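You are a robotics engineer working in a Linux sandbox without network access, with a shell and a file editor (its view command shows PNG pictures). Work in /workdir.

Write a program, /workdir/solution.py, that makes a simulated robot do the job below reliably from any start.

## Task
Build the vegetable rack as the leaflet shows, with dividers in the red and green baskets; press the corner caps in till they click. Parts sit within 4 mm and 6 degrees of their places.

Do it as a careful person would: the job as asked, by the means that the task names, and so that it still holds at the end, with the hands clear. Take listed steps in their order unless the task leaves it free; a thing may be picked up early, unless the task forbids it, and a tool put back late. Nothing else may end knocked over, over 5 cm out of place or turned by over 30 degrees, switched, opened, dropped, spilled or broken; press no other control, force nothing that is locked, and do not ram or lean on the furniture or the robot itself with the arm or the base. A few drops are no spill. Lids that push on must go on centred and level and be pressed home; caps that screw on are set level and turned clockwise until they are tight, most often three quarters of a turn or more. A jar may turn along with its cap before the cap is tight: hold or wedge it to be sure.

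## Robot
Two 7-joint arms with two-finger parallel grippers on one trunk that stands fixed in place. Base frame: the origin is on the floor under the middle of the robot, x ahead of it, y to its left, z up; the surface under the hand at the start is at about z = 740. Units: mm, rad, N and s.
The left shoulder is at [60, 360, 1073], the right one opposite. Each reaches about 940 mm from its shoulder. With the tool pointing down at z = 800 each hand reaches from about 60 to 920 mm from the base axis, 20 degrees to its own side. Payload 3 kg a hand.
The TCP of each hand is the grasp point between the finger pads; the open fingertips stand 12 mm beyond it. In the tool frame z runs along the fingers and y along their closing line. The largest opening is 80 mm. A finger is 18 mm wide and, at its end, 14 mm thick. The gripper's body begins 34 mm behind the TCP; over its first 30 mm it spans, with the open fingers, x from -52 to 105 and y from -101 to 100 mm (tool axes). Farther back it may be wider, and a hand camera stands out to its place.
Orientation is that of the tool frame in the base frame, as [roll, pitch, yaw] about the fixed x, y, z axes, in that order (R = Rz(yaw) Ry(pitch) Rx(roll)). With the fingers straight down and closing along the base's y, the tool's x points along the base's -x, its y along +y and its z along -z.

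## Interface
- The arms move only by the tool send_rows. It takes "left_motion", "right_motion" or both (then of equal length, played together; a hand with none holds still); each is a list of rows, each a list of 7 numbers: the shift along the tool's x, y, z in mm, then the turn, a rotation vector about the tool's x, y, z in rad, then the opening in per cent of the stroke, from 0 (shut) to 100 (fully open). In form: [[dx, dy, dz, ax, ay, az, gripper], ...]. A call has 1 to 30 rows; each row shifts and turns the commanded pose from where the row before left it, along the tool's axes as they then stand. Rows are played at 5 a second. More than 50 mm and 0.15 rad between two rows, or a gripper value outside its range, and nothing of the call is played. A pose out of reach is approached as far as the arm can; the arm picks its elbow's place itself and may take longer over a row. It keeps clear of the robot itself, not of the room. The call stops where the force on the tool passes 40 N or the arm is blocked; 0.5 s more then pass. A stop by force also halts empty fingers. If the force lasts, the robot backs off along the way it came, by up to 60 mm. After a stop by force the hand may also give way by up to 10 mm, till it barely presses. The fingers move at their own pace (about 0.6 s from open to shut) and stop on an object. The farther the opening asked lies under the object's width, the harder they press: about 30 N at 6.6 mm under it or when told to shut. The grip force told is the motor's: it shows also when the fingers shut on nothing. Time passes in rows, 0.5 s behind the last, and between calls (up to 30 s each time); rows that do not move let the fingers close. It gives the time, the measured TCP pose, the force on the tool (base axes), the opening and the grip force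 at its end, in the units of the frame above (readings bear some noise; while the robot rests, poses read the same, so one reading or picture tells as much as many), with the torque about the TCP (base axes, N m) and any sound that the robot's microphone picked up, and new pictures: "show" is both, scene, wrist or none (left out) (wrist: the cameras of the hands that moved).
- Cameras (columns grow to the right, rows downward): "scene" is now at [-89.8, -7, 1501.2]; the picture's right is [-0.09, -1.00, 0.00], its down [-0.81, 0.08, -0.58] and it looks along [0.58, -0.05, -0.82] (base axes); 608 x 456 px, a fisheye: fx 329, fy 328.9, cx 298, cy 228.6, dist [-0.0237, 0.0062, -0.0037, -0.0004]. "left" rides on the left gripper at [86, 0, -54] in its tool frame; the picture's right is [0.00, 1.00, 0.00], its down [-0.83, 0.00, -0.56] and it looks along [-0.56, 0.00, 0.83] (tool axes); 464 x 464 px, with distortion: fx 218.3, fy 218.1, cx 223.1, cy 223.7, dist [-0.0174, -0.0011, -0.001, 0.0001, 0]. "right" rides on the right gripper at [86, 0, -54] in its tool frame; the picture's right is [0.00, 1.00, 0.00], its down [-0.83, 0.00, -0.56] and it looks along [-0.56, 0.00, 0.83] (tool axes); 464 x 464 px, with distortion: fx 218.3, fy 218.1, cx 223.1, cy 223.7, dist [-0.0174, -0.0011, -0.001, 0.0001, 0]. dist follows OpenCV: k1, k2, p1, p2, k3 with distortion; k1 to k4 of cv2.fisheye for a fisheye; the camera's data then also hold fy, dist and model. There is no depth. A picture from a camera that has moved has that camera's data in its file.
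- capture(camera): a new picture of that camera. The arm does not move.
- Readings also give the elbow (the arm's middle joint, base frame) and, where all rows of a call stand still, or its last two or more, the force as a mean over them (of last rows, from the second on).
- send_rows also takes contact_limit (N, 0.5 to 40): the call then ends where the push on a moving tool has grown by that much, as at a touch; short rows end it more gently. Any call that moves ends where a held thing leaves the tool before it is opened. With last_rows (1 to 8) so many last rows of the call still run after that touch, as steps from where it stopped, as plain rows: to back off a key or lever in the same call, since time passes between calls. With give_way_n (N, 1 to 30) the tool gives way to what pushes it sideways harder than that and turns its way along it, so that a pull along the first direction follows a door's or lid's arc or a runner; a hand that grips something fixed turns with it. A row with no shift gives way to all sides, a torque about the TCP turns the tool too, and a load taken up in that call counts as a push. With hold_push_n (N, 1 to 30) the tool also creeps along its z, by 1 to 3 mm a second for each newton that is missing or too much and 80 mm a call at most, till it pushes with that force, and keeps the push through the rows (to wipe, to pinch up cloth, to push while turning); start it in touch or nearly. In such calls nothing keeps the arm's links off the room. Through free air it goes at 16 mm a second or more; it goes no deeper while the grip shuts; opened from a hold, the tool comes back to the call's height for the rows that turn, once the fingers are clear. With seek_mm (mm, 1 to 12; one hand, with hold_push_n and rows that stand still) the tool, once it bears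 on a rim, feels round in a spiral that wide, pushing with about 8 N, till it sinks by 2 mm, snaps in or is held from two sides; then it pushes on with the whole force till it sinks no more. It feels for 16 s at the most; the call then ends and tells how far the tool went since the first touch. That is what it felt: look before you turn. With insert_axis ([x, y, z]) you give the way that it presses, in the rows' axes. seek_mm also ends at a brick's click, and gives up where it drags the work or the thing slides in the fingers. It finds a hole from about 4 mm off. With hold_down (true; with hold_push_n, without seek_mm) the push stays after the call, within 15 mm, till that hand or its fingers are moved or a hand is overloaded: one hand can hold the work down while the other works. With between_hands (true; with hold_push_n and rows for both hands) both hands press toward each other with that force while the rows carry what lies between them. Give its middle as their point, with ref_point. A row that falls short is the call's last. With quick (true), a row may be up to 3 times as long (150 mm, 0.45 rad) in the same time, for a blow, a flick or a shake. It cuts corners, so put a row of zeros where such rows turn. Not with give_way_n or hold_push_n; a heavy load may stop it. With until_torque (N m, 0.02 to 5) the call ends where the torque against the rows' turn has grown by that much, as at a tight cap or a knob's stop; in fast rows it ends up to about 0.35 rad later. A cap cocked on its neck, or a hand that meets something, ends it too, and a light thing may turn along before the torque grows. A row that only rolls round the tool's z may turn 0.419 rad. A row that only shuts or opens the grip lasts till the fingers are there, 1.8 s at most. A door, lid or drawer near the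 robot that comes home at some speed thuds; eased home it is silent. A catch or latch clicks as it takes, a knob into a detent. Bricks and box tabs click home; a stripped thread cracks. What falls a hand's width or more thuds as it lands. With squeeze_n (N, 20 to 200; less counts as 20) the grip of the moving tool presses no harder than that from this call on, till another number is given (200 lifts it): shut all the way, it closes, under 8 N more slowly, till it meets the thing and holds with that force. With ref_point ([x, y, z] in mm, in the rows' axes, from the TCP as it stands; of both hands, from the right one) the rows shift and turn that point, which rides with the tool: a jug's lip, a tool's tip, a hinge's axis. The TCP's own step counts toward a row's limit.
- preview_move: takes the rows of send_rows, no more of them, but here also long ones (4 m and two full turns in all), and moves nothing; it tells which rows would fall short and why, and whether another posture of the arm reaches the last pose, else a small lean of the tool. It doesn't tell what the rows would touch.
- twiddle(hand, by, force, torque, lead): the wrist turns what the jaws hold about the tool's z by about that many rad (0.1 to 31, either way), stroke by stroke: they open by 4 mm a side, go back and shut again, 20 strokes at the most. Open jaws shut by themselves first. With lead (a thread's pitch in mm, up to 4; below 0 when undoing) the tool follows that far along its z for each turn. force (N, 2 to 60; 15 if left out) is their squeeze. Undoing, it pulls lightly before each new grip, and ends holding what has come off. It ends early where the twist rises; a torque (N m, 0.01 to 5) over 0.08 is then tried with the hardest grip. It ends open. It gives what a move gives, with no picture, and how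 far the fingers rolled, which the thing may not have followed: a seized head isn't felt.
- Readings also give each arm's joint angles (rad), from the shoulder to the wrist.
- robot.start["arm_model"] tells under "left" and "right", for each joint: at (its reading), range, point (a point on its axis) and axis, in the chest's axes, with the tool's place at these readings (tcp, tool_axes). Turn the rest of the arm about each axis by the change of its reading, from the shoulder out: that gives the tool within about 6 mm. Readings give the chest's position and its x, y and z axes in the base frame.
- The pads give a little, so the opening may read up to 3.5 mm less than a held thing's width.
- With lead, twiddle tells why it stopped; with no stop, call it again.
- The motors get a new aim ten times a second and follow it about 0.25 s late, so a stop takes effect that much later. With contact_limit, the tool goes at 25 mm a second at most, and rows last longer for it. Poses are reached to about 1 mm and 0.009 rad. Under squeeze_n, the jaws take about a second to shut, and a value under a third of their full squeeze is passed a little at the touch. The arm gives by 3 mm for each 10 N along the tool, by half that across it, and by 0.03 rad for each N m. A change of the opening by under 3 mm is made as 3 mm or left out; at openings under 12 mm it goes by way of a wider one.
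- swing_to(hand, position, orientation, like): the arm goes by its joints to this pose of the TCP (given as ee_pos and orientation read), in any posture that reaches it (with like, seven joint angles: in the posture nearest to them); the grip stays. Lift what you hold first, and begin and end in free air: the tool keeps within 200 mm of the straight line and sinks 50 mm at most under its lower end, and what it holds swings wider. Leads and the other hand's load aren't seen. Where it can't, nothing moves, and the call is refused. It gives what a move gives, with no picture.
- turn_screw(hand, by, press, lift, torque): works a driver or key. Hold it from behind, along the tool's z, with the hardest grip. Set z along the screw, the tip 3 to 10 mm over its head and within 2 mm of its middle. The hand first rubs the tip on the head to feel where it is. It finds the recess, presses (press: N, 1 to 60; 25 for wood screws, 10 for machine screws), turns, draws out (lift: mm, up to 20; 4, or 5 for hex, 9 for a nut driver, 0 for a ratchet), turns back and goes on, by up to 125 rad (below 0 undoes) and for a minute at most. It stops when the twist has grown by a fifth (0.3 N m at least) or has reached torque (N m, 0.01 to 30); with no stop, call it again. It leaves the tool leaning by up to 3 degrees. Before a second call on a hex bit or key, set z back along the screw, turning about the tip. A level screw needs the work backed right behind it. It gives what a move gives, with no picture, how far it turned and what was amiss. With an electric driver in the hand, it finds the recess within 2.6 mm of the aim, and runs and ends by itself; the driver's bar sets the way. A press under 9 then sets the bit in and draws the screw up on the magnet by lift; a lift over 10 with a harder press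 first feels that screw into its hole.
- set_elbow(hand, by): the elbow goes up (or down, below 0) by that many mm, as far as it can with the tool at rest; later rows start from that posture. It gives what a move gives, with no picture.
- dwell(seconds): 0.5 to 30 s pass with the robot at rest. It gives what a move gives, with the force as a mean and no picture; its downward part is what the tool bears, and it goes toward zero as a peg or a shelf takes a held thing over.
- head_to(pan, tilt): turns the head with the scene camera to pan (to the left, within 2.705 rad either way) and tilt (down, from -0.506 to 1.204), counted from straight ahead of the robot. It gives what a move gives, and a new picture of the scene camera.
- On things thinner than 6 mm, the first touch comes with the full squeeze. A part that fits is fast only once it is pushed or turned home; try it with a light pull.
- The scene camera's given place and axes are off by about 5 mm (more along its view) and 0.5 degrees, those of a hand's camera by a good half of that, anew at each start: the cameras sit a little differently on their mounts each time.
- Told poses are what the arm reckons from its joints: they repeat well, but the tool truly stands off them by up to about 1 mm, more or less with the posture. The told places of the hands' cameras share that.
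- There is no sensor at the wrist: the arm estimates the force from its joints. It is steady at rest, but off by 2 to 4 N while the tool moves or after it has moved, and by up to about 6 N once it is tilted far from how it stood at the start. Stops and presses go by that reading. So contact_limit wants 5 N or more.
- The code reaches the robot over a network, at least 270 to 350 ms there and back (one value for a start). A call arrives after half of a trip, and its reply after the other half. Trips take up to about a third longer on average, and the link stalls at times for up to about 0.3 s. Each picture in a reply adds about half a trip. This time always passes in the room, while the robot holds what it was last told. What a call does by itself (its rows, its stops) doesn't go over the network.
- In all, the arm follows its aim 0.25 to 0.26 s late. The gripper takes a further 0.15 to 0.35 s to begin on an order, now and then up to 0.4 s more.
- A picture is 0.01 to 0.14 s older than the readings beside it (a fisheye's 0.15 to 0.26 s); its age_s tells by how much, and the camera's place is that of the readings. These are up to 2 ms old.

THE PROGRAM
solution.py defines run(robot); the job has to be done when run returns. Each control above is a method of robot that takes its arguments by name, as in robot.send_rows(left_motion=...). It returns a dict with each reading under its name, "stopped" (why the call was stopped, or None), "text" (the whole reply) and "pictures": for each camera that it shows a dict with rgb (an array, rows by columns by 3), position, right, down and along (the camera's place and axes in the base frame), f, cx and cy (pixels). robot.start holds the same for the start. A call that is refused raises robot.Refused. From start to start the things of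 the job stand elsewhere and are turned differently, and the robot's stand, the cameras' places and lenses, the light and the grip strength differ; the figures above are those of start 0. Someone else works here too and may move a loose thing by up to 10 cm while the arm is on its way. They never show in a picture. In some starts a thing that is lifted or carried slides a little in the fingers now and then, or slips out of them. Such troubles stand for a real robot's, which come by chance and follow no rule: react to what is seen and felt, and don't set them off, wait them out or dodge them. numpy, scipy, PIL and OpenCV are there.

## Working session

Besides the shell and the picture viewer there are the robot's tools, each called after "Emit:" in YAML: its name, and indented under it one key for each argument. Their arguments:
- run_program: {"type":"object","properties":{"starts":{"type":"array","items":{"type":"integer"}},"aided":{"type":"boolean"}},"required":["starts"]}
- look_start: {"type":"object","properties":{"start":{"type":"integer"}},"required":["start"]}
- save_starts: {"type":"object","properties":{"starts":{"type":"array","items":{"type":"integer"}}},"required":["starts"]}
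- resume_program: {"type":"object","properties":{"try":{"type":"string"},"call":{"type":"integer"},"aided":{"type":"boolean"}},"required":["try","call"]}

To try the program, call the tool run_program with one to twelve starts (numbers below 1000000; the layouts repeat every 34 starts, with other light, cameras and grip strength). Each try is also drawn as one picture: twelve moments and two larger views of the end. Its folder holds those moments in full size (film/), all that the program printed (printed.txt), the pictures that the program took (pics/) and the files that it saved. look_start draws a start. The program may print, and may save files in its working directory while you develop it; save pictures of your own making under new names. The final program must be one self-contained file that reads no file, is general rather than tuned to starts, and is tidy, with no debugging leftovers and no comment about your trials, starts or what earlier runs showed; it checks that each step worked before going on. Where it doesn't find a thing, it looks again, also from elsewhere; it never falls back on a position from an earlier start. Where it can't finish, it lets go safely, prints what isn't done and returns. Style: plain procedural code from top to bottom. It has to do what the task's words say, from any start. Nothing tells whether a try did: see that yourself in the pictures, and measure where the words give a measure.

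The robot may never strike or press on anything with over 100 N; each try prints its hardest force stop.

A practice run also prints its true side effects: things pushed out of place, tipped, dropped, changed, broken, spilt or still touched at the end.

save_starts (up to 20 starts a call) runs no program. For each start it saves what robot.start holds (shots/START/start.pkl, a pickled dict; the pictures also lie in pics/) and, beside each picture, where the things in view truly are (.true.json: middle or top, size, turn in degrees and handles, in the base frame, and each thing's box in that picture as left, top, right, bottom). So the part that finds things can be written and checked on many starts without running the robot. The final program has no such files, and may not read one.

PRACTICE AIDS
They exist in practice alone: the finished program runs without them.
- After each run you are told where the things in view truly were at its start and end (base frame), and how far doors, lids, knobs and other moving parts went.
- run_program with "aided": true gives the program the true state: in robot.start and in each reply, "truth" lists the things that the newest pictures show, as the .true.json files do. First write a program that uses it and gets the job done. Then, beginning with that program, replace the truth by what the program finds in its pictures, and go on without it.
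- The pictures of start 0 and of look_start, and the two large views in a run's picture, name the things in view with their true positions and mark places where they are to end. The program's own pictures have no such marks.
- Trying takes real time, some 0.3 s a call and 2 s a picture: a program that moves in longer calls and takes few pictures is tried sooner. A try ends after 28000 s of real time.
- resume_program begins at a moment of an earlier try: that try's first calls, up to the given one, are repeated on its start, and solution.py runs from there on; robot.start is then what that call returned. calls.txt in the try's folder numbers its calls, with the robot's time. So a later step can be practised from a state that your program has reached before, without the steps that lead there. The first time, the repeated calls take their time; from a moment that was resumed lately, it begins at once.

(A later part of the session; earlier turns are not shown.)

Emit:
run_program:
  starts: [108,110,112,113,134,135,124,126]
  aided: true

```text
start 108: the program ran to its end; ended at 833 s after 357 calls; force stops 0; side effects: none; picture: runs/018_start108/film.png
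truly, at the start (base frame, mm): yellow rack basket middle [645.0, 225.0, 777.0], turned -99.0 degrees; green rack basket middle [680.0, -418.0, 777.0], turned -50.0 degrees; rack post middle [485.0, 70.0, 800.0], turned -90.0 degrees; rack post middle [485.0, 135.0, 800.0], turned -90.0 degrees; rack post middle [415.0, 70.0, 800.0], turned -90.0 degrees; rack post middle [415.0, 135.0, 800.0], turned -90.0 degrees; rack post middle [485.0, -230.0, 800.0], turned -90.0 degrees; rack post middle [485.0, -295.0, 800.0], turned -90.0 degrees; rack post middle [415.0, -230.0, 800.0], turned -90.0 degrees; rack post middle [415.0, -295.0, 800.0], turned -90.0 degrees; basket divider middle [450.0, -5.0, 780.0], turned -90.0 degrees; basket divider middle [450.0, -55.0, 780.0], turned -90.0 degrees; basket divider middle [450.0, -105.0, 780.0], turned -90.0 degrees; basket divider middle [450.0, -155.0, 780.0], turned -90.0 degrees; corner cap middle [372.0, 154.0, 765.0], turned -1.0 degrees; corner cap middle [439.0, 309.0, 765.0], turned 63.0 degrees
truly, at the end (base frame, mm): yellow rack basket middle [621.0, -80.0, 895.0], turned -90.0 degrees; green rack basket middle [622.0, -79.0, 1005.0], turned 90.0 degrees; rack post middle [562.0, 23.0, 840.0], turned -105.0 degrees; rack post middle [678.0, 24.0, 840.0], turned -109.0 degrees; rack post middle [679.0, 24.0, 950.0], turned -105.0 degrees; rack post middle [563.0, 24.0, 950.0], turned -101.0 degrees; rack post middle [563.0, -182.0, 840.0], turned -90.0 degrees; rack post middle [563.0, -182.0, 950.0], turned -90.0 degrees; basket divider middle [621.0, -43.0, 1012.0], turned -90.0 degrees; basket divider middle [621.0, -115.0, 792.0], turned -90.0 degrees; basket divider middle [621.0, -115.0, 1012.0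], turned -90.0 degrees; corner cap middle [564.0, 23.0, 1032.0], turned -63.0 degrees; corner cap middle [680.0, 24.0, 1032.0], turned 49.0 degrees; corner cap middle [680.0, -182.0, 1032.0], turned 1.0 degrees; corner cap middle [564.0, -183.0, 1032.0], turned -19.0 degrees; chai holder middle [480.0, 740.0, 749.0], turned -90.0 degrees
Trying again, as the left arm stopped: stopped in row 4 (left hand): the held thing left the tool; the commanded pose is now the measured one.
Trying again, as the green basket won't go in.
The rack is built; 4 clicks were heard.

start 110: the program ran to its end; ended at 669 s after 284 calls; force stops 0; side effects: none; picture: runs/018_start110/film.png
truly, at the start (base frame, mm): yellow rack basket middle [620.0, 195.0, 777.0], turned -90.0 degrees; green rack basket middle [643.0, -399.0, 777.0], turned -140.0 degrees; rack post middle [485.0, 70.0, 800.0], turned -90.0 degrees; rack post middle [485.0, 135.0, 800.0], turned -90.0 degrees; rack post middle [415.0, 70.0, 800.0], turned -90.0 degrees; rack post middle [415.0, 135.0, 800.0], turned -90.0 degrees; rack post middle [485.0, -230.0, 800.0], turned -90.0 degrees; rack post middle [485.0, -295.0, 800.0], turned -90.0 degrees; rack post middle [415.0, -230.0, 800.0], turned -90.0 degrees; rack post middle [415.0, -295.0, 800.0], turned -90.0 degrees; basket divider middle [450.0, -5.0, 780.0], turned -90.0 degrees; basket divider middle [450.0, -55.0, 780.0], turned -90.0 degrees; basket divider middle [450.0, -105.0, 780.0], turned -90.0 degrees; basket divider middle [450.0, -155.0, 780.0], turned -90.0 degrees; corner cap middle [391.0, 282.0, 765.0], turned -149.0 degrees; corner cap middle [493.0, 250.0, 765.0], turned 108.0 degrees
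truly, at the end (base frame, mm): yellow rack basket middle [621.0, -80.0, 895.0], turned -90.0 degrees; green rack basket middle [621.0, -80.0, 1005.0], turned -90.0 degrees; rack post middle [563.0, 24.0, 840.0], turned -106.0 degrees; rack post middle [679.0, 24.0, 840.0], turned -106.0 degrees; rack post middle [563.0, 23.0, 950.0], turned -105.0 degrees; rack post middle [679.0, 23.0, 950.0], turned -76.0 degrees; rack post middle [562.0, -182.0, 840.0], turned -90.0 degrees; rack post middle [563.0, -183.0, 950.0], turned -90.0 degrees; basket divider middle [622.0, -44.0, 1012.0], turned -90.0 degrees; basket divider middle [620.0, -115.0, 792.0], turned -90.0 degrees; basket divider middle [621.0, -116.0, 1012.0], turned -90.0 degrees; corner cap middle [679.0, 23.0, 1032.0], turned -164.0 degrees; corner cap middle [563.0, 23.0, 1032.0], turned 19.0 degrees; corner cap middle [563.0, -183.0, 1032.0], turned 56.0 degrees; corner cap middle [679.0, -183.0, 1032.0], turned -152.0 degrees; chai holder middle [480.0, 740.0, 749.0], turned -90.0 degrees
The rack is built; 4 clicks were heard.

start 112: the program ran to its end; ended at 815 s after 349 calls; force stops 0; side effects: none; picture: runs/018_start112/film.png
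truly, at the start (base frame, mm): yellow rack basket middle [548.0, 374.0, 777.0], turned 77.0 degrees; green rack basket middle [606.0, -233.0, 777.0], turned 57.0 degrees; rack post middle [385.0, 220.0, 800.0], turned -90.0 degrees; rack post middle [385.0, 285.0, 800.0], turned -90.0 degrees; rack post middle [315.0, 220.0, 800.0], turned -90.0 degrees; rack post middle [315.0, 285.0, 800.0], turned -90.0 degrees; rack post middle [385.0, -80.0, 800.0], turned -90.0 degrees; rack post middle [385.0, -145.0, 800.0], turned -90.0 degrees; rack post middle [315.0, -80.0, 800.0], turned -90.0 degrees; rack post middle [315.0, -145.0, 800.0], turned -90.0 degrees; basket divider middle [350.0, 145.0, 780.0], turned -90.0 degrees; basket divider middle [350.0, 95.0, 780.0], turned -90.0 degrees; basket divider middle [350.0, 45.0, 780.0], turned -90.0 degrees; basket divider middle [350.0, -5.0, 780.0], turned -90.0 degrees; corner cap middle [303.0, 433.0, 765.0], turned 85.0 degrees; corner cap middle [399.0, 408.0, 765.0], turned -78.0 degrees
truly, at the end (base frame, mm): yellow rack basket middle [519.0, 67.0, 895.0], turned 90.0 degrees; green rack basket middle [520.0, 67.0, 1005.0], turned 90.0 degrees; rack post middle [461.0, 170.0, 950.0], turned -164.0 degrees; rack post middle [577.0, 170.0, 950.0], turned -89.0 degrees; rack post middle [462.0, -36.0, 950.0], turned -120.0 degrees; rack post middle [462.0, -37.0, 840.0], turned -89.0 degrees; rack post middle [461.0, 169.0, 840.0], turned -45.0 degrees; basket divider middle [519.0, 103.0, 1012.0], turned -90.0 degrees; basket divider middle [519.0, 103.0, 792.0], turned -90.0 degrees; basket divider middle [520.0, 31.0, 792.0], turned -90.0 degrees; basket divider middle [521.0, 31.0, 1012.0], turned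 -90.0 degrees; corner cap middle [577.0, 171.0, 1032.0], turned 55.0 degrees; corner cap middle [461.0, 170.0, 1032.0], turned -167.0 degrees; corner cap middle [578.0, -35.0, 1032.0], turned 33.0 degrees; corner cap middle [462.0, -36.0, 1032.0], turned -18.0 degrees
Trying again, as the post won't go in.
The rack is built; 4 clicks were heard.

start 113: the program ran to its end; ended at 746 s after 312 calls; force stops 0; side effects: none; picture: runs/018_start113/film.png
truly, at the start (base frame, mm): yellow rack basket middle [570.0, 295.0, 777.0], turned -90.0 degrees; green rack basket middle [640.0, -308.0, 777.0], turned -134.0 degrees; rack post middle [435.0, 170.0, 800.0], turned -90.0 degrees; rack post middle [435.0, 235.0, 800.0], turned -90.0 degrees; rack post middle [365.0, 170.0, 800.0], turned -90.0 degrees; rack post middle [365.0, 235.0, 800.0], turned -90.0 degrees; rack post middle [435.0, -130.0, 800.0], turned -90.0 degrees; rack post middle [435.0, -195.0, 800.0], turned -90.0 degrees; rack post middle [365.0, -130.0, 800.0], turned -90.0 degrees; rack post middle [365.0, -195.0, 800.0], turned -90.0 degrees; basket divider middle [400.0, 95.0, 780.0], turned -90.0 degrees; basket divider middle [400.0, 45.0, 780.0], turned -90.0 degrees; basket divider middle [400.0, -5.0, 780.0], turned -90.0 degrees; basket divider middle [400.0, -55.0, 780.0], turned -90.0 degrees; corner cap middle [454.0, 362.0, 765.0], turned -23.0 degrees; corner cap middle [306.0, 67.0, 753.0], turned 37.0 degrees
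truly, at the end (base frame, mm): yellow rack basket middle [571.0, 20.0, 895.0], turned -90.0 degrees; green rack basket middle [571.0, 20.0, 1005.0], turned -90.0 degrees; rack post middle [513.0, 123.0, 950.0], turned -90.0 degrees; rack post middle [629.0, 123.0, 950.0], turned -90.0 degrees; rack post middle [512.0, 123.0, 840.0], turned -75.0 degrees; rack post middle [628.0, 123.0, 840.0], turned -30.0 degrees; rack post middle [512.0, -83.0, 840.0], turned -75.0 degrees; rack post middle [513.0, -83.0, 950.0], turned -90.0 degrees; basket divider middle [572.0, 56.0, 1012.0], turned -89.0 degrees; basket divider middle [570.0, -16.0, 792.0], turned -90.0 degrees; basket divider middle [572.0, -16.0, 1012.0], turned -90.0 degrees; corner cap middle [513.0, 123.0, 1032.0], turned -98.0 degrees; corner cap middle [630.0, -83.0, 1032.0], turned -8.0 degrees; corner cap middle [514.0, -83.0, 1032.0], turned 179.0 degrees; corner cap middle [629.0, 123.0, 1032.0], turned 13.0 degrees
Trying again, as the yellow basket wasn't seen where it had been.
The rack is built; 4 clicks were heard.

start 134: the program ran to its end; ended at 667 s after 265 calls; force stops 0; side effects: none; picture: runs/018_start134/film.png
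truly, at the start (base frame, mm): yellow rack basket middle [570.0, 345.0, 777.0], turned -90.0 degrees; green rack basket middle [632.0, -219.0, 777.0], turned 153.0 degrees; rack post middle [435.0, 220.0, 800.0], turned -90.0 degrees; rack post middle [435.0, 285.0, 800.0], turned -90.0 degrees; rack post middle [365.0, 220.0, 800.0], turned -90.0 degrees; rack post middle [365.0, 285.0, 800.0], turned -90.0 degrees; rack post middle [435.0, -80.0, 800.0], turned -90.0 degrees; rack post middle [435.0, -145.0, 800.0], turned -90.0 degrees; rack post middle [365.0, -80.0, 800.0], turned -90.0 degrees; rack post middle [365.0, -145.0, 800.0], turned -90.0 degrees; basket divider middle [400.0, 145.0, 780.0], turned -90.0 degrees; basket divider middle [400.0, 95.0, 780.0], turned -90.0 degrees; basket divider middle [400.0, 45.0, 780.0], turned -90.0 degrees; basket divider middle [400.0, -5.0, 780.0], turned -90.0 degrees; corner cap middle [395.0, 415.0, 765.0], turned 105.0 degrees; corner cap middle [447.0, 391.0, 765.0], turned -14.0 degrees
truly, at the end (base frame, mm): yellow rack basket middle [569.0, 70.0, 895.0], turned -89.0 degrees; green rack basket middle [570.0, 71.0, 1005.0], turned -89.0 degrees; rack post middle [510.0, 173.0, 950.0], turned -89.0 degrees; rack post middle [626.0, 174.0, 950.0], turned -103.0 degrees; rack post middle [512.0, -33.0, 950.0], turned -104.0 degrees; rack post middle [626.0, 173.0, 840.0], turned -59.0 degrees; rack post middle [510.0, 172.0, 840.0], turned -58.0 degrees; rack post middle [512.0, -34.0, 840.0], turned -89.0 degrees; basket divider middle [570.0, 107.0, 1012.0], turned -89.0 degrees; basket divider middle [568.0, 105.0, 792.0], turned -89.0 degrees; basket divider middle [569.0, 35.0, 1012.0], turned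 -89.0 degrees; corner cap middle [627.0, 174.0, 1032.0], turned 76.0 degrees; corner cap middle [511.0, 173.0, 1032.0], turned -118.0 degrees; corner cap middle [474.0, -35.0, 765.0], turned 172.0 degrees; corner cap middle [513.0, -33.0, 1032.0], turned 164.0 degrees
Stopped, as no grip gets a cap to its place. Not done: caps on the green basket.

start 135: the program ran to its end; ended at 693 s after 295 calls; force stops 0; side effects: none; picture: runs/018_start135/film.png
truly, at the start (base frame, mm): yellow rack basket middle [564.0, 408.0, 777.0], turned 91.0 degrees; green rack basket middle [504.0, -227.0, 777.0], turned 87.0 degrees; rack post middle [385.0, 220.0, 800.0], turned -90.0 degrees; rack post middle [385.0, 285.0, 800.0], turned -90.0 degrees; rack post middle [315.0, 220.0, 800.0], turned -90.0 degrees; rack post middle [315.0, 285.0, 800.0], turned -90.0 degrees; rack post middle [385.0, -80.0, 800.0], turned -90.0 degrees; rack post middle [385.0, -145.0, 800.0], turned -90.0 degrees; rack post middle [315.0, -80.0, 800.0], turned -90.0 degrees; rack post middle [315.0, -145.0, 800.0], turned -90.0 degrees; basket divider middle [350.0, 145.0, 780.0], turned -90.0 degrees; basket divider middle [350.0, 95.0, 780.0], turned -90.0 degrees; basket divider middle [350.0, 45.0, 780.0], turned -90.0 degrees; basket divider middle [350.0, -5.0, 780.0], turned -90.0 degrees; corner cap middle [253.0, 365.0, 753.0], turned 97.0 degrees; corner cap middle [303.0, 398.0, 765.0], turned 83.0 degrees
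truly, at the end (base frame, mm): yellow rack basket middle [520.0, 70.0, 895.0], turned 90.0 degrees; green rack basket middle [520.0, 69.0, 1005.0], turned 90.0 degrees; rack post middle [462.0, 173.0, 840.0], turned -89.0 degrees; rack post middle [462.0, 172.0, 950.0], turned -90.0 degrees; rack post middle [578.0, 172.0, 950.0], turned -121.0 degrees; rack post middle [462.0, -33.0, 840.0], turned -75.0 degrees; rack post middle [462.0, -34.0, 950.0], turned -59.0 degrees; basket divider middle [520.0, 105.0, 1012.0], turned -90.0 degrees; basket divider middle [521.0, 106.0, 792.0], turned -90.0 degrees; basket divider middle [520.0, 32.0, 1012.0], turned -90.0 degrees; corner cap middle [578.0, 172.0, 1032.0], turned 81.0 degrees; corner cap middle [462.0, 172.0, 1032.0], turned -22.0 degrees; corner cap middle [578.0, -34.0, 1032.0], turned -97.0 degrees; corner cap middle [462.0, -34.0, 1032.0], turned -42.0 degrees; enamel tumbler middle [545.0, 785.0, 778.0], turned -90.0 degrees
The rack is built; 4 clicks were heard.

start 124: the program ran to its end; ended at 851 s after 341 calls; force stops 0; side effects: none; picture: runs/018_start124/film.png
truly, at the start (base frame, mm): yellow rack basket middle [508.0, 291.0, 777.0], turned -6.0 degrees; green rack basket middle [544.0, -428.0, 777.0], turned 67.0 degrees; rack post middle [385.0, 70.0, 800.0], turned -90.0 degrees; rack post middle [385.0, 135.0, 800.0], turned -90.0 degrees; rack post middle [315.0, 70.0, 800.0], turned -90.0 degrees; rack post middle [315.0, 135.0, 800.0], turned -90.0 degrees; rack post middle [385.0, -230.0, 800.0], turned -90.0 degrees; rack post middle [385.0, -295.0, 800.0], turned -90.0 degrees; rack post middle [315.0, -230.0, 800.0], turned -90.0 degrees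; rack post middle [315.0, -295.0, 800.0], turned -90.0 degrees; basket divider middle [350.0, -5.0, 780.0], turned -90.0 degrees; basket divider middle [350.0, -55.0, 780.0], turned -90.0 degrees; basket divider middle [350.0, -105.0, 780.0], turned -90.0 degrees; basket divider middle [350.0, -155.0, 780.0], turned -90.0 degrees; corner cap middle [353.0, 175.0, 765.0], turned -4.0 degrees; corner cap middle [255.0, -112.0, 753.0], turned 158.0 degrees
truly, at the end (base frame, mm): yellow rack basket middle [522.0, -81.0, 895.0], turned -90.0 degrees; green rack basket middle [522.0, -81.0, 1005.0], turned 90.0 degrees; rack post middle [464.0, 23.0, 840.0], turned -105.0 degrees; rack post middle [580.0, 22.0, 840.0], turned -130.0 degrees; rack post middle [465.0, 23.0, 950.0], turned -76.0 degrees; rack post middle [581.0, 22.0, 950.0], turned -91.0 degrees; rack post middle [463.0, -183.0, 840.0], turned -90.0 degrees; rack post middle [464.0, -183.0, 950.0], turned -76.0 degrees; basket divider middle [523.0, -45.0, 1012.0], turned -90.0 degrees; basket divider middle [523.0, -44.0, 792.0], turned -91.0 degrees; basket divider middle [521.0, -116.0, 792.0], turned -91.0 degrees; basket divider middle [522.0, -117.0, 1012.0], turned -90.0 degrees; corner cap middle [465.0, 23.0, 1032.0], turned -64.0 degrees; corner cap middle [463.0, -183.0, 1032.0], turned -157.0 degrees; corner cap middle [581.0, 22.0, 1032.0], turned 179.0 degrees; corner cap middle [579.0, -184.0, 1032.0], turned -161.0 degrees
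Trying again, as the left arm stopped: stopped in row 4 (left hand): the held thing left the tool; the commanded pose is now the measured one.
Trying again, as the left arm stopped: stopped in row 1 (left hand): the held thing left the tool; the commanded pose is now the measured one.
The rack is built; 4 clicks were heard.

start 126: the program ran to its end; ended at 659 s after 280 calls; force stops 0; side effects: none; picture: runs/018_start126/film.png
truly, at the start (base frame, mm): yellow rack basket middle [620.0, 345.0, 777.0], turned -90.0 degrees; green rack basket middle [688.0, -265.0, 777.0], turned 179.0 degrees; rack post middle [485.0, 220.0, 800.0], turned -90.0 degrees; rack post middle [485.0, 285.0, 800.0], turned -90.0 degrees; rack post middle [415.0, 220.0, 800.0], turned -90.0 degrees; rack post middle [415.0, 285.0, 800.0], turned -90.0 degrees; rack post middle [485.0, -80.0, 800.0], turned -90.0 degrees; rack post middle [485.0, -145.0, 800.0], turned -90.0 degrees; rack post middle [415.0, -80.0, 800.0], turned -90.0 degrees; rack post middle [415.0, -145.0, 800.0], turned -90.0 degrees; basket divider middle [450.0, 145.0, 780.0], turned -90.0 degrees; basket divider middle [450.0, 95.0, 780.0], turned -90.0 degrees; basket divider middle [450.0, 45.0, 780.0], turned -90.0 degrees; basket divider middle [450.0, -5.0, 780.0], turned -90.0 degrees; corner cap middle [452.0, 394.0, 765.0], turned -90.0 degrees; corner cap middle [390.0, 380.0, 765.0], turned 2.0 degrees
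truly, at the end (base frame, mm): yellow rack basket middle [621.0, 70.0, 895.0], turned -90.0 degrees; green rack basket middle [622.0, 70.0, 1005.0], turned -90.0 degrees; rack post middle [563.0, 173.0, 840.0], turned -90.0 degrees; rack post middle [679.0, 173.0, 840.0], turned -89.0 degrees; rack post middle [563.0, 173.0, 950.0], turned -91.0 degrees; rack post middle [679.0, 173.0, 950.0], turned -104.0 degrees; rack post middle [563.0, -33.0, 840.0], turned -75.0 degrees; rack post middle [563.0, -33.0, 950.0], turned -75.0 degrees; basket divider middle [623.0, 106.0, 1012.0], turned -90.0 degrees; basket divider middle [621.0, 106.0, 792.0], turned -90.0 degrees; basket divider middle [620.0, 34.0, 792.0], turned -90.0 degrees; basket divider middle [622.0, 34.0, 1012.0], turned -90.0 degrees; corner cap middle [564.0, 173.0, 1032.0], turned -45.0 degrees; corner cap middle [680.0, 173.0, 1032.0], turned -13.0 degrees; corner cap middle [564.0, -33.0, 1032.0], turned 17.0 degrees; corner cap middle [680.0, -33.0, 1032.0], turned -135.0 degrees
The rack is built; 4 clicks were heard.
```

```bash
cd /workdir/dev; cat nl.sh; python3 sm.py 018 | cut -c1-230 | grep -v "FIND\|DOWN post (0, 0) False"; ./nl.sh 018_start134 30 220
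```

```text
#!/bin/bash
# non-call lines of a log: nl.sh run [tail]
grep -n -v "^[0-9]* \(l\|r\|capture\|swing_to\|head_to\) " /workdir/runs/$1/log.txt | grep -v ":FIND\|:CAL" | tail -${2:-20} | sed 's/np.float64//g; s/array//g; s/np.True_/T/g; s/np.False_/F/g; s/  */ /g; s/[()]//g' | cut -c1-${3:-250}
018_start108 cpu 181.993634434 real 880.4587483406067 {'CAL': 0.92, 'PRE': 0.75, 'HELD': 0.68, 'RACK': 0.88, 'HOME': 0.77}
   185: 129 l 12 t 342.1 [420.8, 130.9, 921.6] [3.14, ] stopped in row 4 (left hand): the held thing left the tool; the commanded pose is now the measured one
   186: HITCH the left arm stopped: stopped in row 4 (left hand): the held thing left the tool; the commanded pose is now the measured one
   196: NOTE rack 0.77 [0.4 0.4 0.19] | err [-0.87 0.81 0.19] tilt 0/0
   205: NOTE search post [420.8 130.96 752. ] [(np.float64(0.84), array([415.15, 134.85, 799.9 ]), np.float64(1.0), np.True_), (np.float64(0.81), array([415.13, 134.9 , 799.63]), np.float64(-1.0), n
   206: NOTE found post 0.84 [415.15 134.85 799.9 ] 1.0 | err [-0.85 -0.15 -0.1 ] tilt 0/0
   284: HELD green 0.92 [ 9.25 -0.3 0.18] [-0.01 -0.01 -0. ] | err [ -0.94 -10.26 0.21] tilt 0/0
   290: DOWN green (0, 0) True 16.7
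   296: DOWN green (0, 0) True 17.9
   302: DOWN green (0, 1.2) True 18.4
   308: DOWN green (0, -1.2) True 18.0
   314: DOWN green (1.5, 0) True 18.5
   320: DOWN green (-1.5, 0) True 18.8
   326: DOWN green (0, 2.4) True 18.3
   332: DOWN green (0, -2.4) True 18.8
018_start110 cpu 155.625498758 real 756.5374672412872 {'CAL': 0.93, 'PRE': 0.74, 'HELD': 0.74, 'RACK': 0.86, 'HOME': 0.64}
   64: NOTE search cap [ 358.28 -204.01 752. ] [(np.float64(0.82), array([ 358. , -204.3 , 750.91]), np.float64(0.47), np.True_), (np.float64(0.78), array([ 358.03, -204.73, 750.97]), np.float64(0.
   65: NOTE found cap 0.82 [ 358. -204.3 750.91] 0.47 | err [-136.33 -454.24 -13.39] tilt 62/0
   280: HELD divider 0.94 [ 0.99 -0.04 20.55] [ 0. -0.01 -0. ] | err [-0.53 0.15 0.85] tilt 1/2
018_start112 cpu 174.587662223 real 849.3432457447052 {'CAL': 0.71, 'PRE': 0.73, 'HELD': 0.6, 'RACK': 0.82, 'HOME': 0.74}
   204: HELD post 0.66 [3.43 1.96 1.78] [0. 0.19 0. ] | err [-1.41 3.4 -1.68] tilt 11/0
   208: DOWN post (0, 0) True 15.4
   215: DOWN post (0, 0) True 15.2
   222: DOWN post (0, 1.2) True 15.8
   229: DOWN post (0, -1.2) True 15.6
   236: DOWN post (1.5, 0) True 15.4
   243: DOWN post (-1.5, 0) True 15.6
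   250: DOWN post (0, 2.4) True 15.9
   257: DOWN post (0, -2.4) True 15.6
   259: HITCH the post won't go in
   262: HELD post 0.86 [-5.28 -0.21 -1.33] [ 0. -0.13 -0. ] | err [ 2.09 -0.64 -0.23] tilt 7/9
   274: NOTE rack 0.76 [-0.9 -0.71 0.84] | err [-1. -1.06 0.83] tilt 0/0
   281: NOTE search post [383.01 223.3 752. ] [(np.float64(0.81), array([384.62, 219.88, 800.71]), np.float64(1.0), np.True_), (np.float64(0.81), array([384.43, 219.73, 801.29]), np.float64(-1.0), n
   282: NOTE found post 0.81 [384.62 219.88 800.71] 1.0 | err [-0.38 -0.12 0.71] tilt 0/0
018_start113 cpu 179.166157712 real 790.7010865211487 {'CAL': 0.81, 'PRE': 0.24, 'HELD': 0.69, 'RACK': 0.84, 'HOME': 0.7}
   182: PRE yellow 0.24 [ 1.52 -2.2 0.36] | err [ 25.81 -47.71 0.1 ] tilt 0/0
   183: HITCH the yellow basket wasn't seen where it had been
   191: NOTE rack 0.79 [-0.74 1.23 -0.19] 
   198: NOTE search yellow [570.26 294.61 752. ] [(np.float64(0.87), array([546.67, 340.23, 802.09]), np.float64(1.0), np.True_), (np.float64(0.82), array([546.69, 340.25, 802.1 ]), np.float64(1.0),
   205: NOTE search yellow [546.67 340.23 802.09] [(np.float64(0.86), array([546.55, 340.12, 802. ]), np.float64(1.0), np.True_), (np.float64(0.81), array([546.55, 340.15, 802. ]), np.float64(1.0), 
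   206: NOTE found yellow 0.86 [546.55 340.12 802. ] 1.0 | err [ 0.56 0.07 -0. ] tilt 0/0
018_start124 cpu 180.476102536 real 847.1969964504242 {'CAL': 0.7, 'PRE': 0.65, 'HELD': 0.41, 'RACK': 0.76, 'HOME': 0.76}
   119: HELD post 0.47 [ 0.06 0.8 -0.87] [-0. -0. 0.] | err [-0.11 1.21 1.37] tilt 0/1
   136: HELD post 0.54 [-0.01 0.66 0.75] [ 0. 0.01 -0. ] | err [-0.45 1.31 0.35] tilt 0/0
   140: DOWN post (0, 0) True 12.5
   160: 108 l 10 t 286.8 [401.1, 125.5, 922.6] [-3.142, ] stopped in row 4 (left hand): the held thing left the tool; the commanded pose is now the measured one
   161: HITCH the left arm stopped: stopped in row 4 (left hand): the held thing left the tool; the commanded pose is now the measured one
   171: NOTE rack 0.7 [ 0.71 0.65 -0.08] 
   179: NOTE search post [401.08 125.55 752. ] [(np.float64(0.72), array([385.23, 135.45, 800.09]), np.float64(1.0), np.True_), (np.float64(0.68), array([385.24, 135.67, 800.61]), np.float64(-1.0), 
   180: NOTE found post 0.72 [385.23 135.45 800.09] 1.0 | err [0.23 0.45 0.09] tilt 0/0
   189: HELD post 0.41 [ -2.4 -0.06 -19.8 ] [0. 0.11 0. ] | err [ 1.22 -1.53 83.39] tilt 6/0
   191: 133 l 2 t 344.9 [579.7, 22.7, 916.1] [-3.134, ] stopped in row 1 (left hand): the held thing left the tool; the commanded pose is now the measured one
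   192: HITCH the left arm stopped: stopped in row 1 (left hand): the held thing left the tool; the commanded pose is now the measured one
   202: NOTE rack 0.67 [ 0.02 1.23 -0.09] 
   211: NOTE search post [580.82 20.58 755. ] [(np.float64(0.74), array([579.69, 22.87, 840.35]), np.float64(1.0), np.True_), (np.float64(0.71), array([579.48, 22.93, 840.31]), np.float64(-1.0), np.
   218: NOTE search post [579.69 22.87 840.35] [(np.float64(0.76), array([579.72, 22.62, 840.14]), np.float64(1.0), np.True_), (np.float64(0.74), array([579.55, 22.8 , 840.26]), np.float64(-1.0), np
018_start126 cpu 161.630707213 real 758.3787186145782 {'CAL': 0.82, 'PRE': 0.66, 'HELD': 0.74, 'RACK': 0.83, 'HOME': 0.8}
   292: HELD divider 0.88 [ 4.32 -0.32 2.87] [ 0. -0.05 -0. ] | err [-4.22 -1.67 12.93] tilt 3/1
   300: DOWN divider (0, 0) True 14.4
018_start134 cpu 170.842290541 real 767.6510021686554 {'CAL': 0.82, 'PRE': 0.76, 'HELD': 0.69, 'RACK': 0.86, 'HOME': 0.79}
018_start135 cpu 158.964024849 real 754.8261651992798 {'CAL': 0.9, 'PRE': 0.74, 'HELD': 0.61, 'RACK': 0.87, 'HOME': 0.81}
   343: PREVIEW 11 right hand would fall short: row 9, 10, 11 (row 9: the arm would meet the other arm; short by 21.0 mm and 0.035 rad; no clear posture reaches the last pose from here; it does with
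   345: PREVIEW 11 right hand would fall short: row 9, 10, 11 (row 9: the arm would meet the other arm; short by 48.0 mm and 0.052 rad; no clear posture reaches the last pose from here; it does with
   347: PREVIEW 12 right hand would fall short: row 10, 12 (row 10: the arm would meet the other arm; short by 36.0 mm and 0.017 rad; no clear posture reaches the last pose from here; it does with t
   348: PREVIEW 12 right hand would fall short: row 10, 12 (row 10: the arm would meet the other arm; short by 36.0 mm and 0.017 rad; no clear posture reaches the last pose from here; it does with t
   350: PREVIEW 12 right hand would fall short: row 10 (row 10: the arm would meet the other arm; short by 36.0 mm and 0.087 rad; another posture of the arm reaches the last pose)
   351: PREVIEW 12 right hand would fall short: row 10 (row 10: the arm would meet the other arm; short by 36.0 mm and 0.087 rad; another posture of the arm reaches the last pose)
   353: PREVIEW 12 right hand would fall short: row 10 (row 10: the arm would meet the other arm; short by 12.0 mm and 0.017 rad; another posture of the arm reaches the last pose)
   354: PREVIEW 12 right hand would fall short: row 10 (row 10: the arm would meet the other arm; short by 12.0 mm and 0.017 rad; another posture of the arm reaches the last pose)
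   376: PREVIEW 12 right hand would fall short: row 10, 11, 12 (row 10: the arm would meet the other arm; short by 70.0 mm and 0.017 rad; no clear posture reaches the last pose from here)
   377: PREVIEW 12 right hand would fall short: row 10, 11, 12 (row 10: the arm would meet the other arm; short by 70.0 mm and 0.017 rad; no clear posture reaches the last pose from here)
   379: PREVIEW 12 right hand would fall short: row 10 (row 10: the arm would meet the other arm; short by 12.0 mm and 0.017 rad; another posture of the arm reaches the last pose)
   380: PREVIEW 12 right hand would fall short: row 10 (row 10: the arm would meet the other arm; short by 12.0 mm and 0.017 rad; another posture of the arm reaches the last pose)
   382: PREVIEW 11 right hand would fall short: row 9, 10, 11 (row 9: the arm would meet the other arm; short by 35.0 mm and 0.017 rad; another posture of the arm reaches the last pose)
   383: PREVIEW 11 right hand would fall short: row 9, 10, 11 (row 9: the arm would meet the other arm; short by 35.0 mm and 0.017 rad; another posture of the arm reaches the last pose)
289:PRE divider 0.99 [-0.03 -0.77 0.14] | err [-0.11 0.22 0.14] tilt 0/0
294:HELD divider 0.9 [ 0.06 0.48 -0.23] [ 0. 0.01 -0. ] | err [ 0.01 -0.21 0.83] tilt 1/1
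295:RACK green 0.88 [ 0.3 0.3 -0.03] 0.003 | err [-0.44 -0.38 -0.03] tilt 0/0
298:DOWN divider 0, 0 True 0.3
303:HOME divider 0.93 [-1.18 -0.03 -0.18] [-0. 0. 0.] | err [-0.96 0.28 -0.18] tilt 0/0
304:PLAN cap left 4.6 [446.03 391.03 764. ] [ 507.77 171.59 1030. ] [-0.34 0. -0. -1.68 -0. 0. ] [-0. 0. 14.]
307:PRE cap 0.84 [ 0.64 0.18 -0.08] | err [-0.34 0.21 0.42] tilt 0/0
312:HELD cap 0.88 [-0.49 0.02 -0.72] [0. 0.03 0. ] | err [-0.47 0.15 0.02] tilt 1/0
313:RACK green 0.86 [ 0.26 -0.02 -0.37] -0.002 | err [-0.18 0.64 -0.37] tilt 0/0
316:DOWN cap 0, 0 True 0.5
318:PUSH 0.4 1
322:HOME cap 0.79 [ 0.23 0.02 -0.11] [0. 0. 0.] | err [-0.85 -0.57 -0.61] tilt 0/0
323:PLAN cap left 5.1 [393.66 413.81 764.31] [ 624.17 173.52 1030. ] [-0.42 -0. 0. -0.45 -0. 0. ] [-0. 0. 14.]
326:PRE cap 0.77 [ 0.8 1.43 -0.02] | err [-0.53 0.24 0.79] tilt 0/0
331:HELD cap 0.89 [-0.21 0.37 -0.1 ] [0. 0.02 0. ] | err [ 0.18 0.58 -0.5 ] tilt 1/0
332:RACK green 0.91 [ 0.37 -0.13 0.07] 0.003 | err [ 0.21 -0.51 0.07] tilt 0/0
335:DOWN cap 0, 0 True -0.1
337:PUSH -0.5 2
341:HOME cap 0.86 [ 1.19 0.61 -0.05] [-0. 0. -0.] | err [-0.4 -0.49 -0.55] tilt 0/0
342:PLAN cap right 5.6 [ 383.08 -241.06 764.02] [ 512.16 -34.6 1030. ] [-0.43 0. -0. -1.49 -0. 0. ] [-0. -0. 14.]
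347:PRE cap 0.82 [-0.65 0.59 -0.05] | err [-127.56 -412.47 -266.53] tilt 0/0
352:HELD cap 0.83 [-0.1 0.41 0.42] [-0. 0.02 -0. ] | err [ 1.34 -205.82 56.88] tilt 1/0
353:RACK green 0.91 [ 0.3 1.56 -0.23] -0.007 | err [-0.48 1.04 -0.23] tilt 0/0
356:DOWN cap 0, 0 True 0.1
358:PUSH -0.7 3
362:HOME cap 0.83 [ 0.47 -0.11 -0.05] [-0. 0. -0.] | err [ 0.97 -205.21 -0.55] tilt 0/0
363:PLAN cap left inf [473.76 -34.09 764.09] [ 627.74 -31.26 1030. ] [ 0.76 1.04 -1.08 -0.96 -1.23 -0.86] [-1.99 0. 11.83]
364:PLAN cap left inf [473.76 -34.09 764.09] [435.09 -78.92 767.5 ] [ 0.76 1.04 -1.08 0.87 1.14 -0.97] [-1.99 0. 11.83]
365:PLAN cap left inf [473.76 -34.09 764.09] [ 420. 71.04 1020. ] [ 2.16 3.12 -0.35 -1.27 1.5 0.47] [ 0. 0. -14.]
367:cpu 170.842290541 real 767.6510021686554
```

View /workdir/runs/018_start134/film.png

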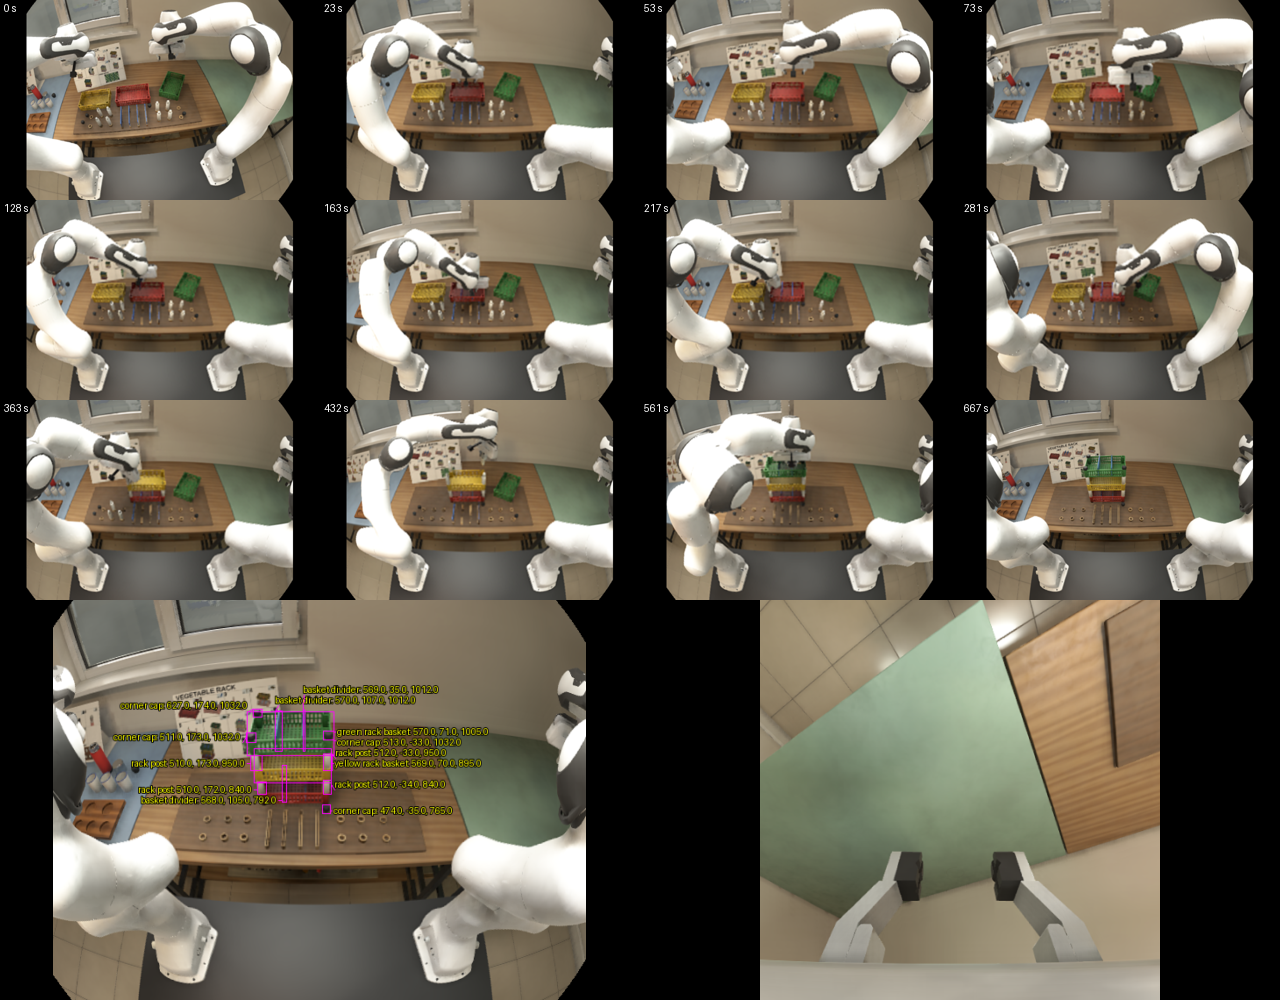

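```bash
cd /workdir/dev; cat tp.py t34.py; grep -n "PLAN" ../runs/018_start134/log.txt | head -9 | cut -c1-200; ./nl.sh 018_start108 200 200 | sed -n '/^27[0-9]/,/^36[0-9]/p' | head -50
```

```text
from tl import *
for f in ('c_arms.py','d_survey.py','e_plan.py','f_job.py'): exec(open('/workdir/dev/'+f).read())
log=lambda *a: None
def load(run):
    S=pickle.load(open(run+'/survey.pkl','rb')); S['fixtures']=S['fixtures'].astype(np.float32); S.update(failed=dict(left=[],right=[]),busy=None,waiting=None,allowance=0)
    S.setdefault('holders',[dict(p) for p in S['parts'] if p['kind'] in HOLDERS])
    for p in S['parts']: p.setdefault('searched',False)
    return S
def why(cell,hand,kind,T,headroom,n=6,how=None):
    how=how or HANDLING[kind]; maps=clearances(relief(cell))
    poses=np.array([T@t@g for t in how['turns'] for g,_ in how['grips']])
    _,b,_,roll,*lean=about_shoulder(hand,poses).T; tilt=np.hypot(*lean)
    st=np.maximum(*[abs(stretch(hand,shifted(poses,r*Z))-468) for r in(0,headroom)])
    ok=(tilt<1.6)&(abs(roll+.8)<2.7)&(abs(poses[:,2,1])<how['slant'])
    f=carried(poses,finger_cloud(how['opening']))
    V=np.column_stack([st-244,underside(kind,T)+1-f[...,2].min(1),rise_needed(maps[0][0][0],f),rise_needed(maps[1][0][0],carried(poses,HAND_CLOUD)),rise_needed(maps[2][0][0],forearm_points(hand,poses))])
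    order=np.argsort(np.maximum(V,0).sum(1)+1000*~ok+tilt)
    for i in order[:n]: print(hand,ok[i],'turn',i//len(how['grips']),'grip',i%len(how['grips']),'roll %.2f'%roll[i],'lean',np.array(lean)[:,i],'strain/floor/fing/hand/arm',V[i].round(1))
def showmap(cell):
    h=relief(cell); im=cv2.applyColorMap(np.clip((h-740)/300*255,0,255).astype(np.uint8),cv2.COLORMAP_JET)[::-1,::-1,::-1]
    return np.ascontiguousarray(im)
def events(run,tag,kind):
    """(log line, record) of each tagged look"""
    R={r['n']:r for r in records(run)}; n=None; out=[]
    for l in open(run+'/log.txt'):
        w=l.split()
        if w and w[0].isdigit() and w[1]=='capture': n=int(w[0])
        if w[:2]==[tag,kind]: out.append((l.strip(),R[n]))
    return out
from tp import *
import sys
ims=[]
for a in sys.argv[2:]:
    run,line,*k=a.split(':'); run='/workdir/runs/'+run; R=records(run); L=open(run+'/log.txt').read().split('\n')
    ns=[int(l.split()[0]) for l in L[:int(line)] if ' capture ' in l]
    for j in (k or ['1']):
        r=[r for r in R if r['n']==ns[-int(j)]][0]; ims.append(np.array(Image.open(r['file']+'.png').convert('RGB')))
sheet(ims,int(sys.argv[1]))
58:PLAN divider left 4.5 [399.65  95.2  780.26] [569.48 107.54 792.  ] [ 0.66 -0.    0.    0.46 -0.   -0.  ] [0. 0. 7.]
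77:PLAN divider left 5.1 [399.65  45.28 780.43] [569.36  34.04 792.  ] [ 0.75 -0.    0.    0.57 -0.   -0.  ] [0. 0. 7.]
95:PLAN post left -7.3 [435.09 -78.92 799.99] [626.03 173.67 840.  ] [-0.45  0.   -0.   -0.46 -0.    0.  ] [ 0.  0. 19.]
112:PLAN post left -0.6 [364.83 -78.97 800.  ] [510.35 171.58 840.  ] [-0.35  0.   -0.   -0.38 -0.    0.  ] [ 0.  0. 19.]
129:PLAN post right 2.3 [ 434.72 -143.65  800.06] [627.86 -33.09 840.  ] [-0.52  0.   -0.   -0.27 -0.    0.  ] [ 0.  0. 19.]
147:PLAN post right 10.0 [ 364.77 -143.8   799.91] [511.45 -32.93 840.  ] [-0.43  0.   -0.   -0.43 -0.    0.  ] [ 0.  0. 19.]
164:PLAN yellow left 4.0 [569.26 345.03 801.75] [568.78  70.55 920.  ] [-1.53 -0.    0.   -0.98 -0.   -0.  ] [  0.   66.2 -24. ]
181:PLAN post left 4.4 [434.32 220.19 800.12] [509.84 173.01 950.  ] [-0.43  0.    0.   -0.38 -0.    0.  ] [ 0.  0. 19.]
198:PLAN post left 4.9 [434.   285.12 800.1 ] [625.29 173.32 950.  ] [-0.33  0.    0.   -0.45 -0.    0.  ] [ 0.  0. 19.]
271:DOWN post 0, 0 True 0.0
275:HOME post 0.77 [ 0.76 -0.21 0.08] [-0. 0. 0.] | err [-0.44 1.6 0.08] tilt 0/0
276:PLAN green right 4.0 [ 679.24 -417.18 802.08] [ 620.2 -78.19 1030. ] [ 0.69 0. 0. -1.15 0. 0. ] [ 0. 66.2 -24. ]
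279:PRE green 0.84 [0.63 0.62 0.05] | err [-0.18 1.47 0.12] tilt 0/0
284:HELD green 0.92 [ 9.25 -0.3 0.18] [-0.01 -0.01 -0. ] | err [ -0.94 -10.26 0.21] tilt 0/0
287:HELD green 0.9 [-0.02 0.23 1.36] [0. 0. 0.] | err [ -0.67 -10.61 -0.41] tilt 0/0
290:DOWN green 0, 0 True 16.7
293:HELD green 0.92 [ 0.13 0.74 -1.14] [ 0. -0. 0.] | err [ -0.25 -10.6 0.32] tilt 0/0
296:DOWN green 0, 0 True 17.9
299:HELD green 0.92 [ 0.05 -0.33 -0. ] [ 0. -0. 0.] | err [ -0.27 -10.38 0.26] tilt 0/0
302:DOWN green 0, 1.2 True 18.4
305:HELD green 0.94 [ 0.34 -0.16 0.22] [ 0. -0. 0.] | err [ -0.18 -11.39 0.89] tilt 0/0
308:DOWN green 0, -1.2 True 18.0
311:HELD green 0.92 [-0.38 -0.36 -0.41] [ 0. -0. 0.] | err [ -0.42 -11.29 0.09] tilt 0/0
314:DOWN green 1.5, 0 True 18.5
317:HELD green 0.93 [ 0.05 0.47 -0.46] [ 0. -0. -0.] | err [ -0.9 -11.17 0.88] tilt 0/0
320:DOWN green -1.5, 0 True 18.8
323:HELD green 0.93 [ 0.55 -0.26 0.66] [ 0. 0. -0.] | err [ -1.02 -10.93 0.09] tilt 0/0
326:DOWN green 0, 2.4 True 18.3
329:HELD green 0.92 [-0.06 0.11 -0.7 ] [ 0. -0. 0.] | err [ -0.13 -10.94 0.03] tilt 0/0
332:DOWN green 0, -2.4 True 18.8
334:HITCH the green basket won't go in
337:HELD green 0.95 [2.2 0.4 0.19] [0. 0. 0.] | err [-8.23 10.26 0.31] tilt 0/0
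340:DOWN green 0, 0 True 0.4
349:NOTE rack 0.74 [ 0.1 -0.14 -0.08] | err [-0.72 1.68 -0.08] tilt 0/0
356:NOTE search green [ 681.48 -418.37 752. ] [0.81, [ 688.25, -426.19, 802.03], 1.0, T, 0.76, [ 688.28, -426.18, 802.02], 1.0, T, 0.76, [ 688.26, -426.19, 802.03], 1.0, T]
357:NOTE found green 0.81 [ 688.25 -426.19 802.03] 1.0 | err [-0.78 0.81 0.03] tilt 0/0
358:PLAN green right 4.2 [ 688.25 -426.19 802.03] [ 620.3 -78.33 1030. ] [ 0.83 -0. 0. -1.05 0. 0. ] [ -0. -66.2 -24. ]
361:PRE green 0.82 [ 0.19 0.17 -0.09] | err [-0.57 0.99 -0.06] tilt 0/0
```

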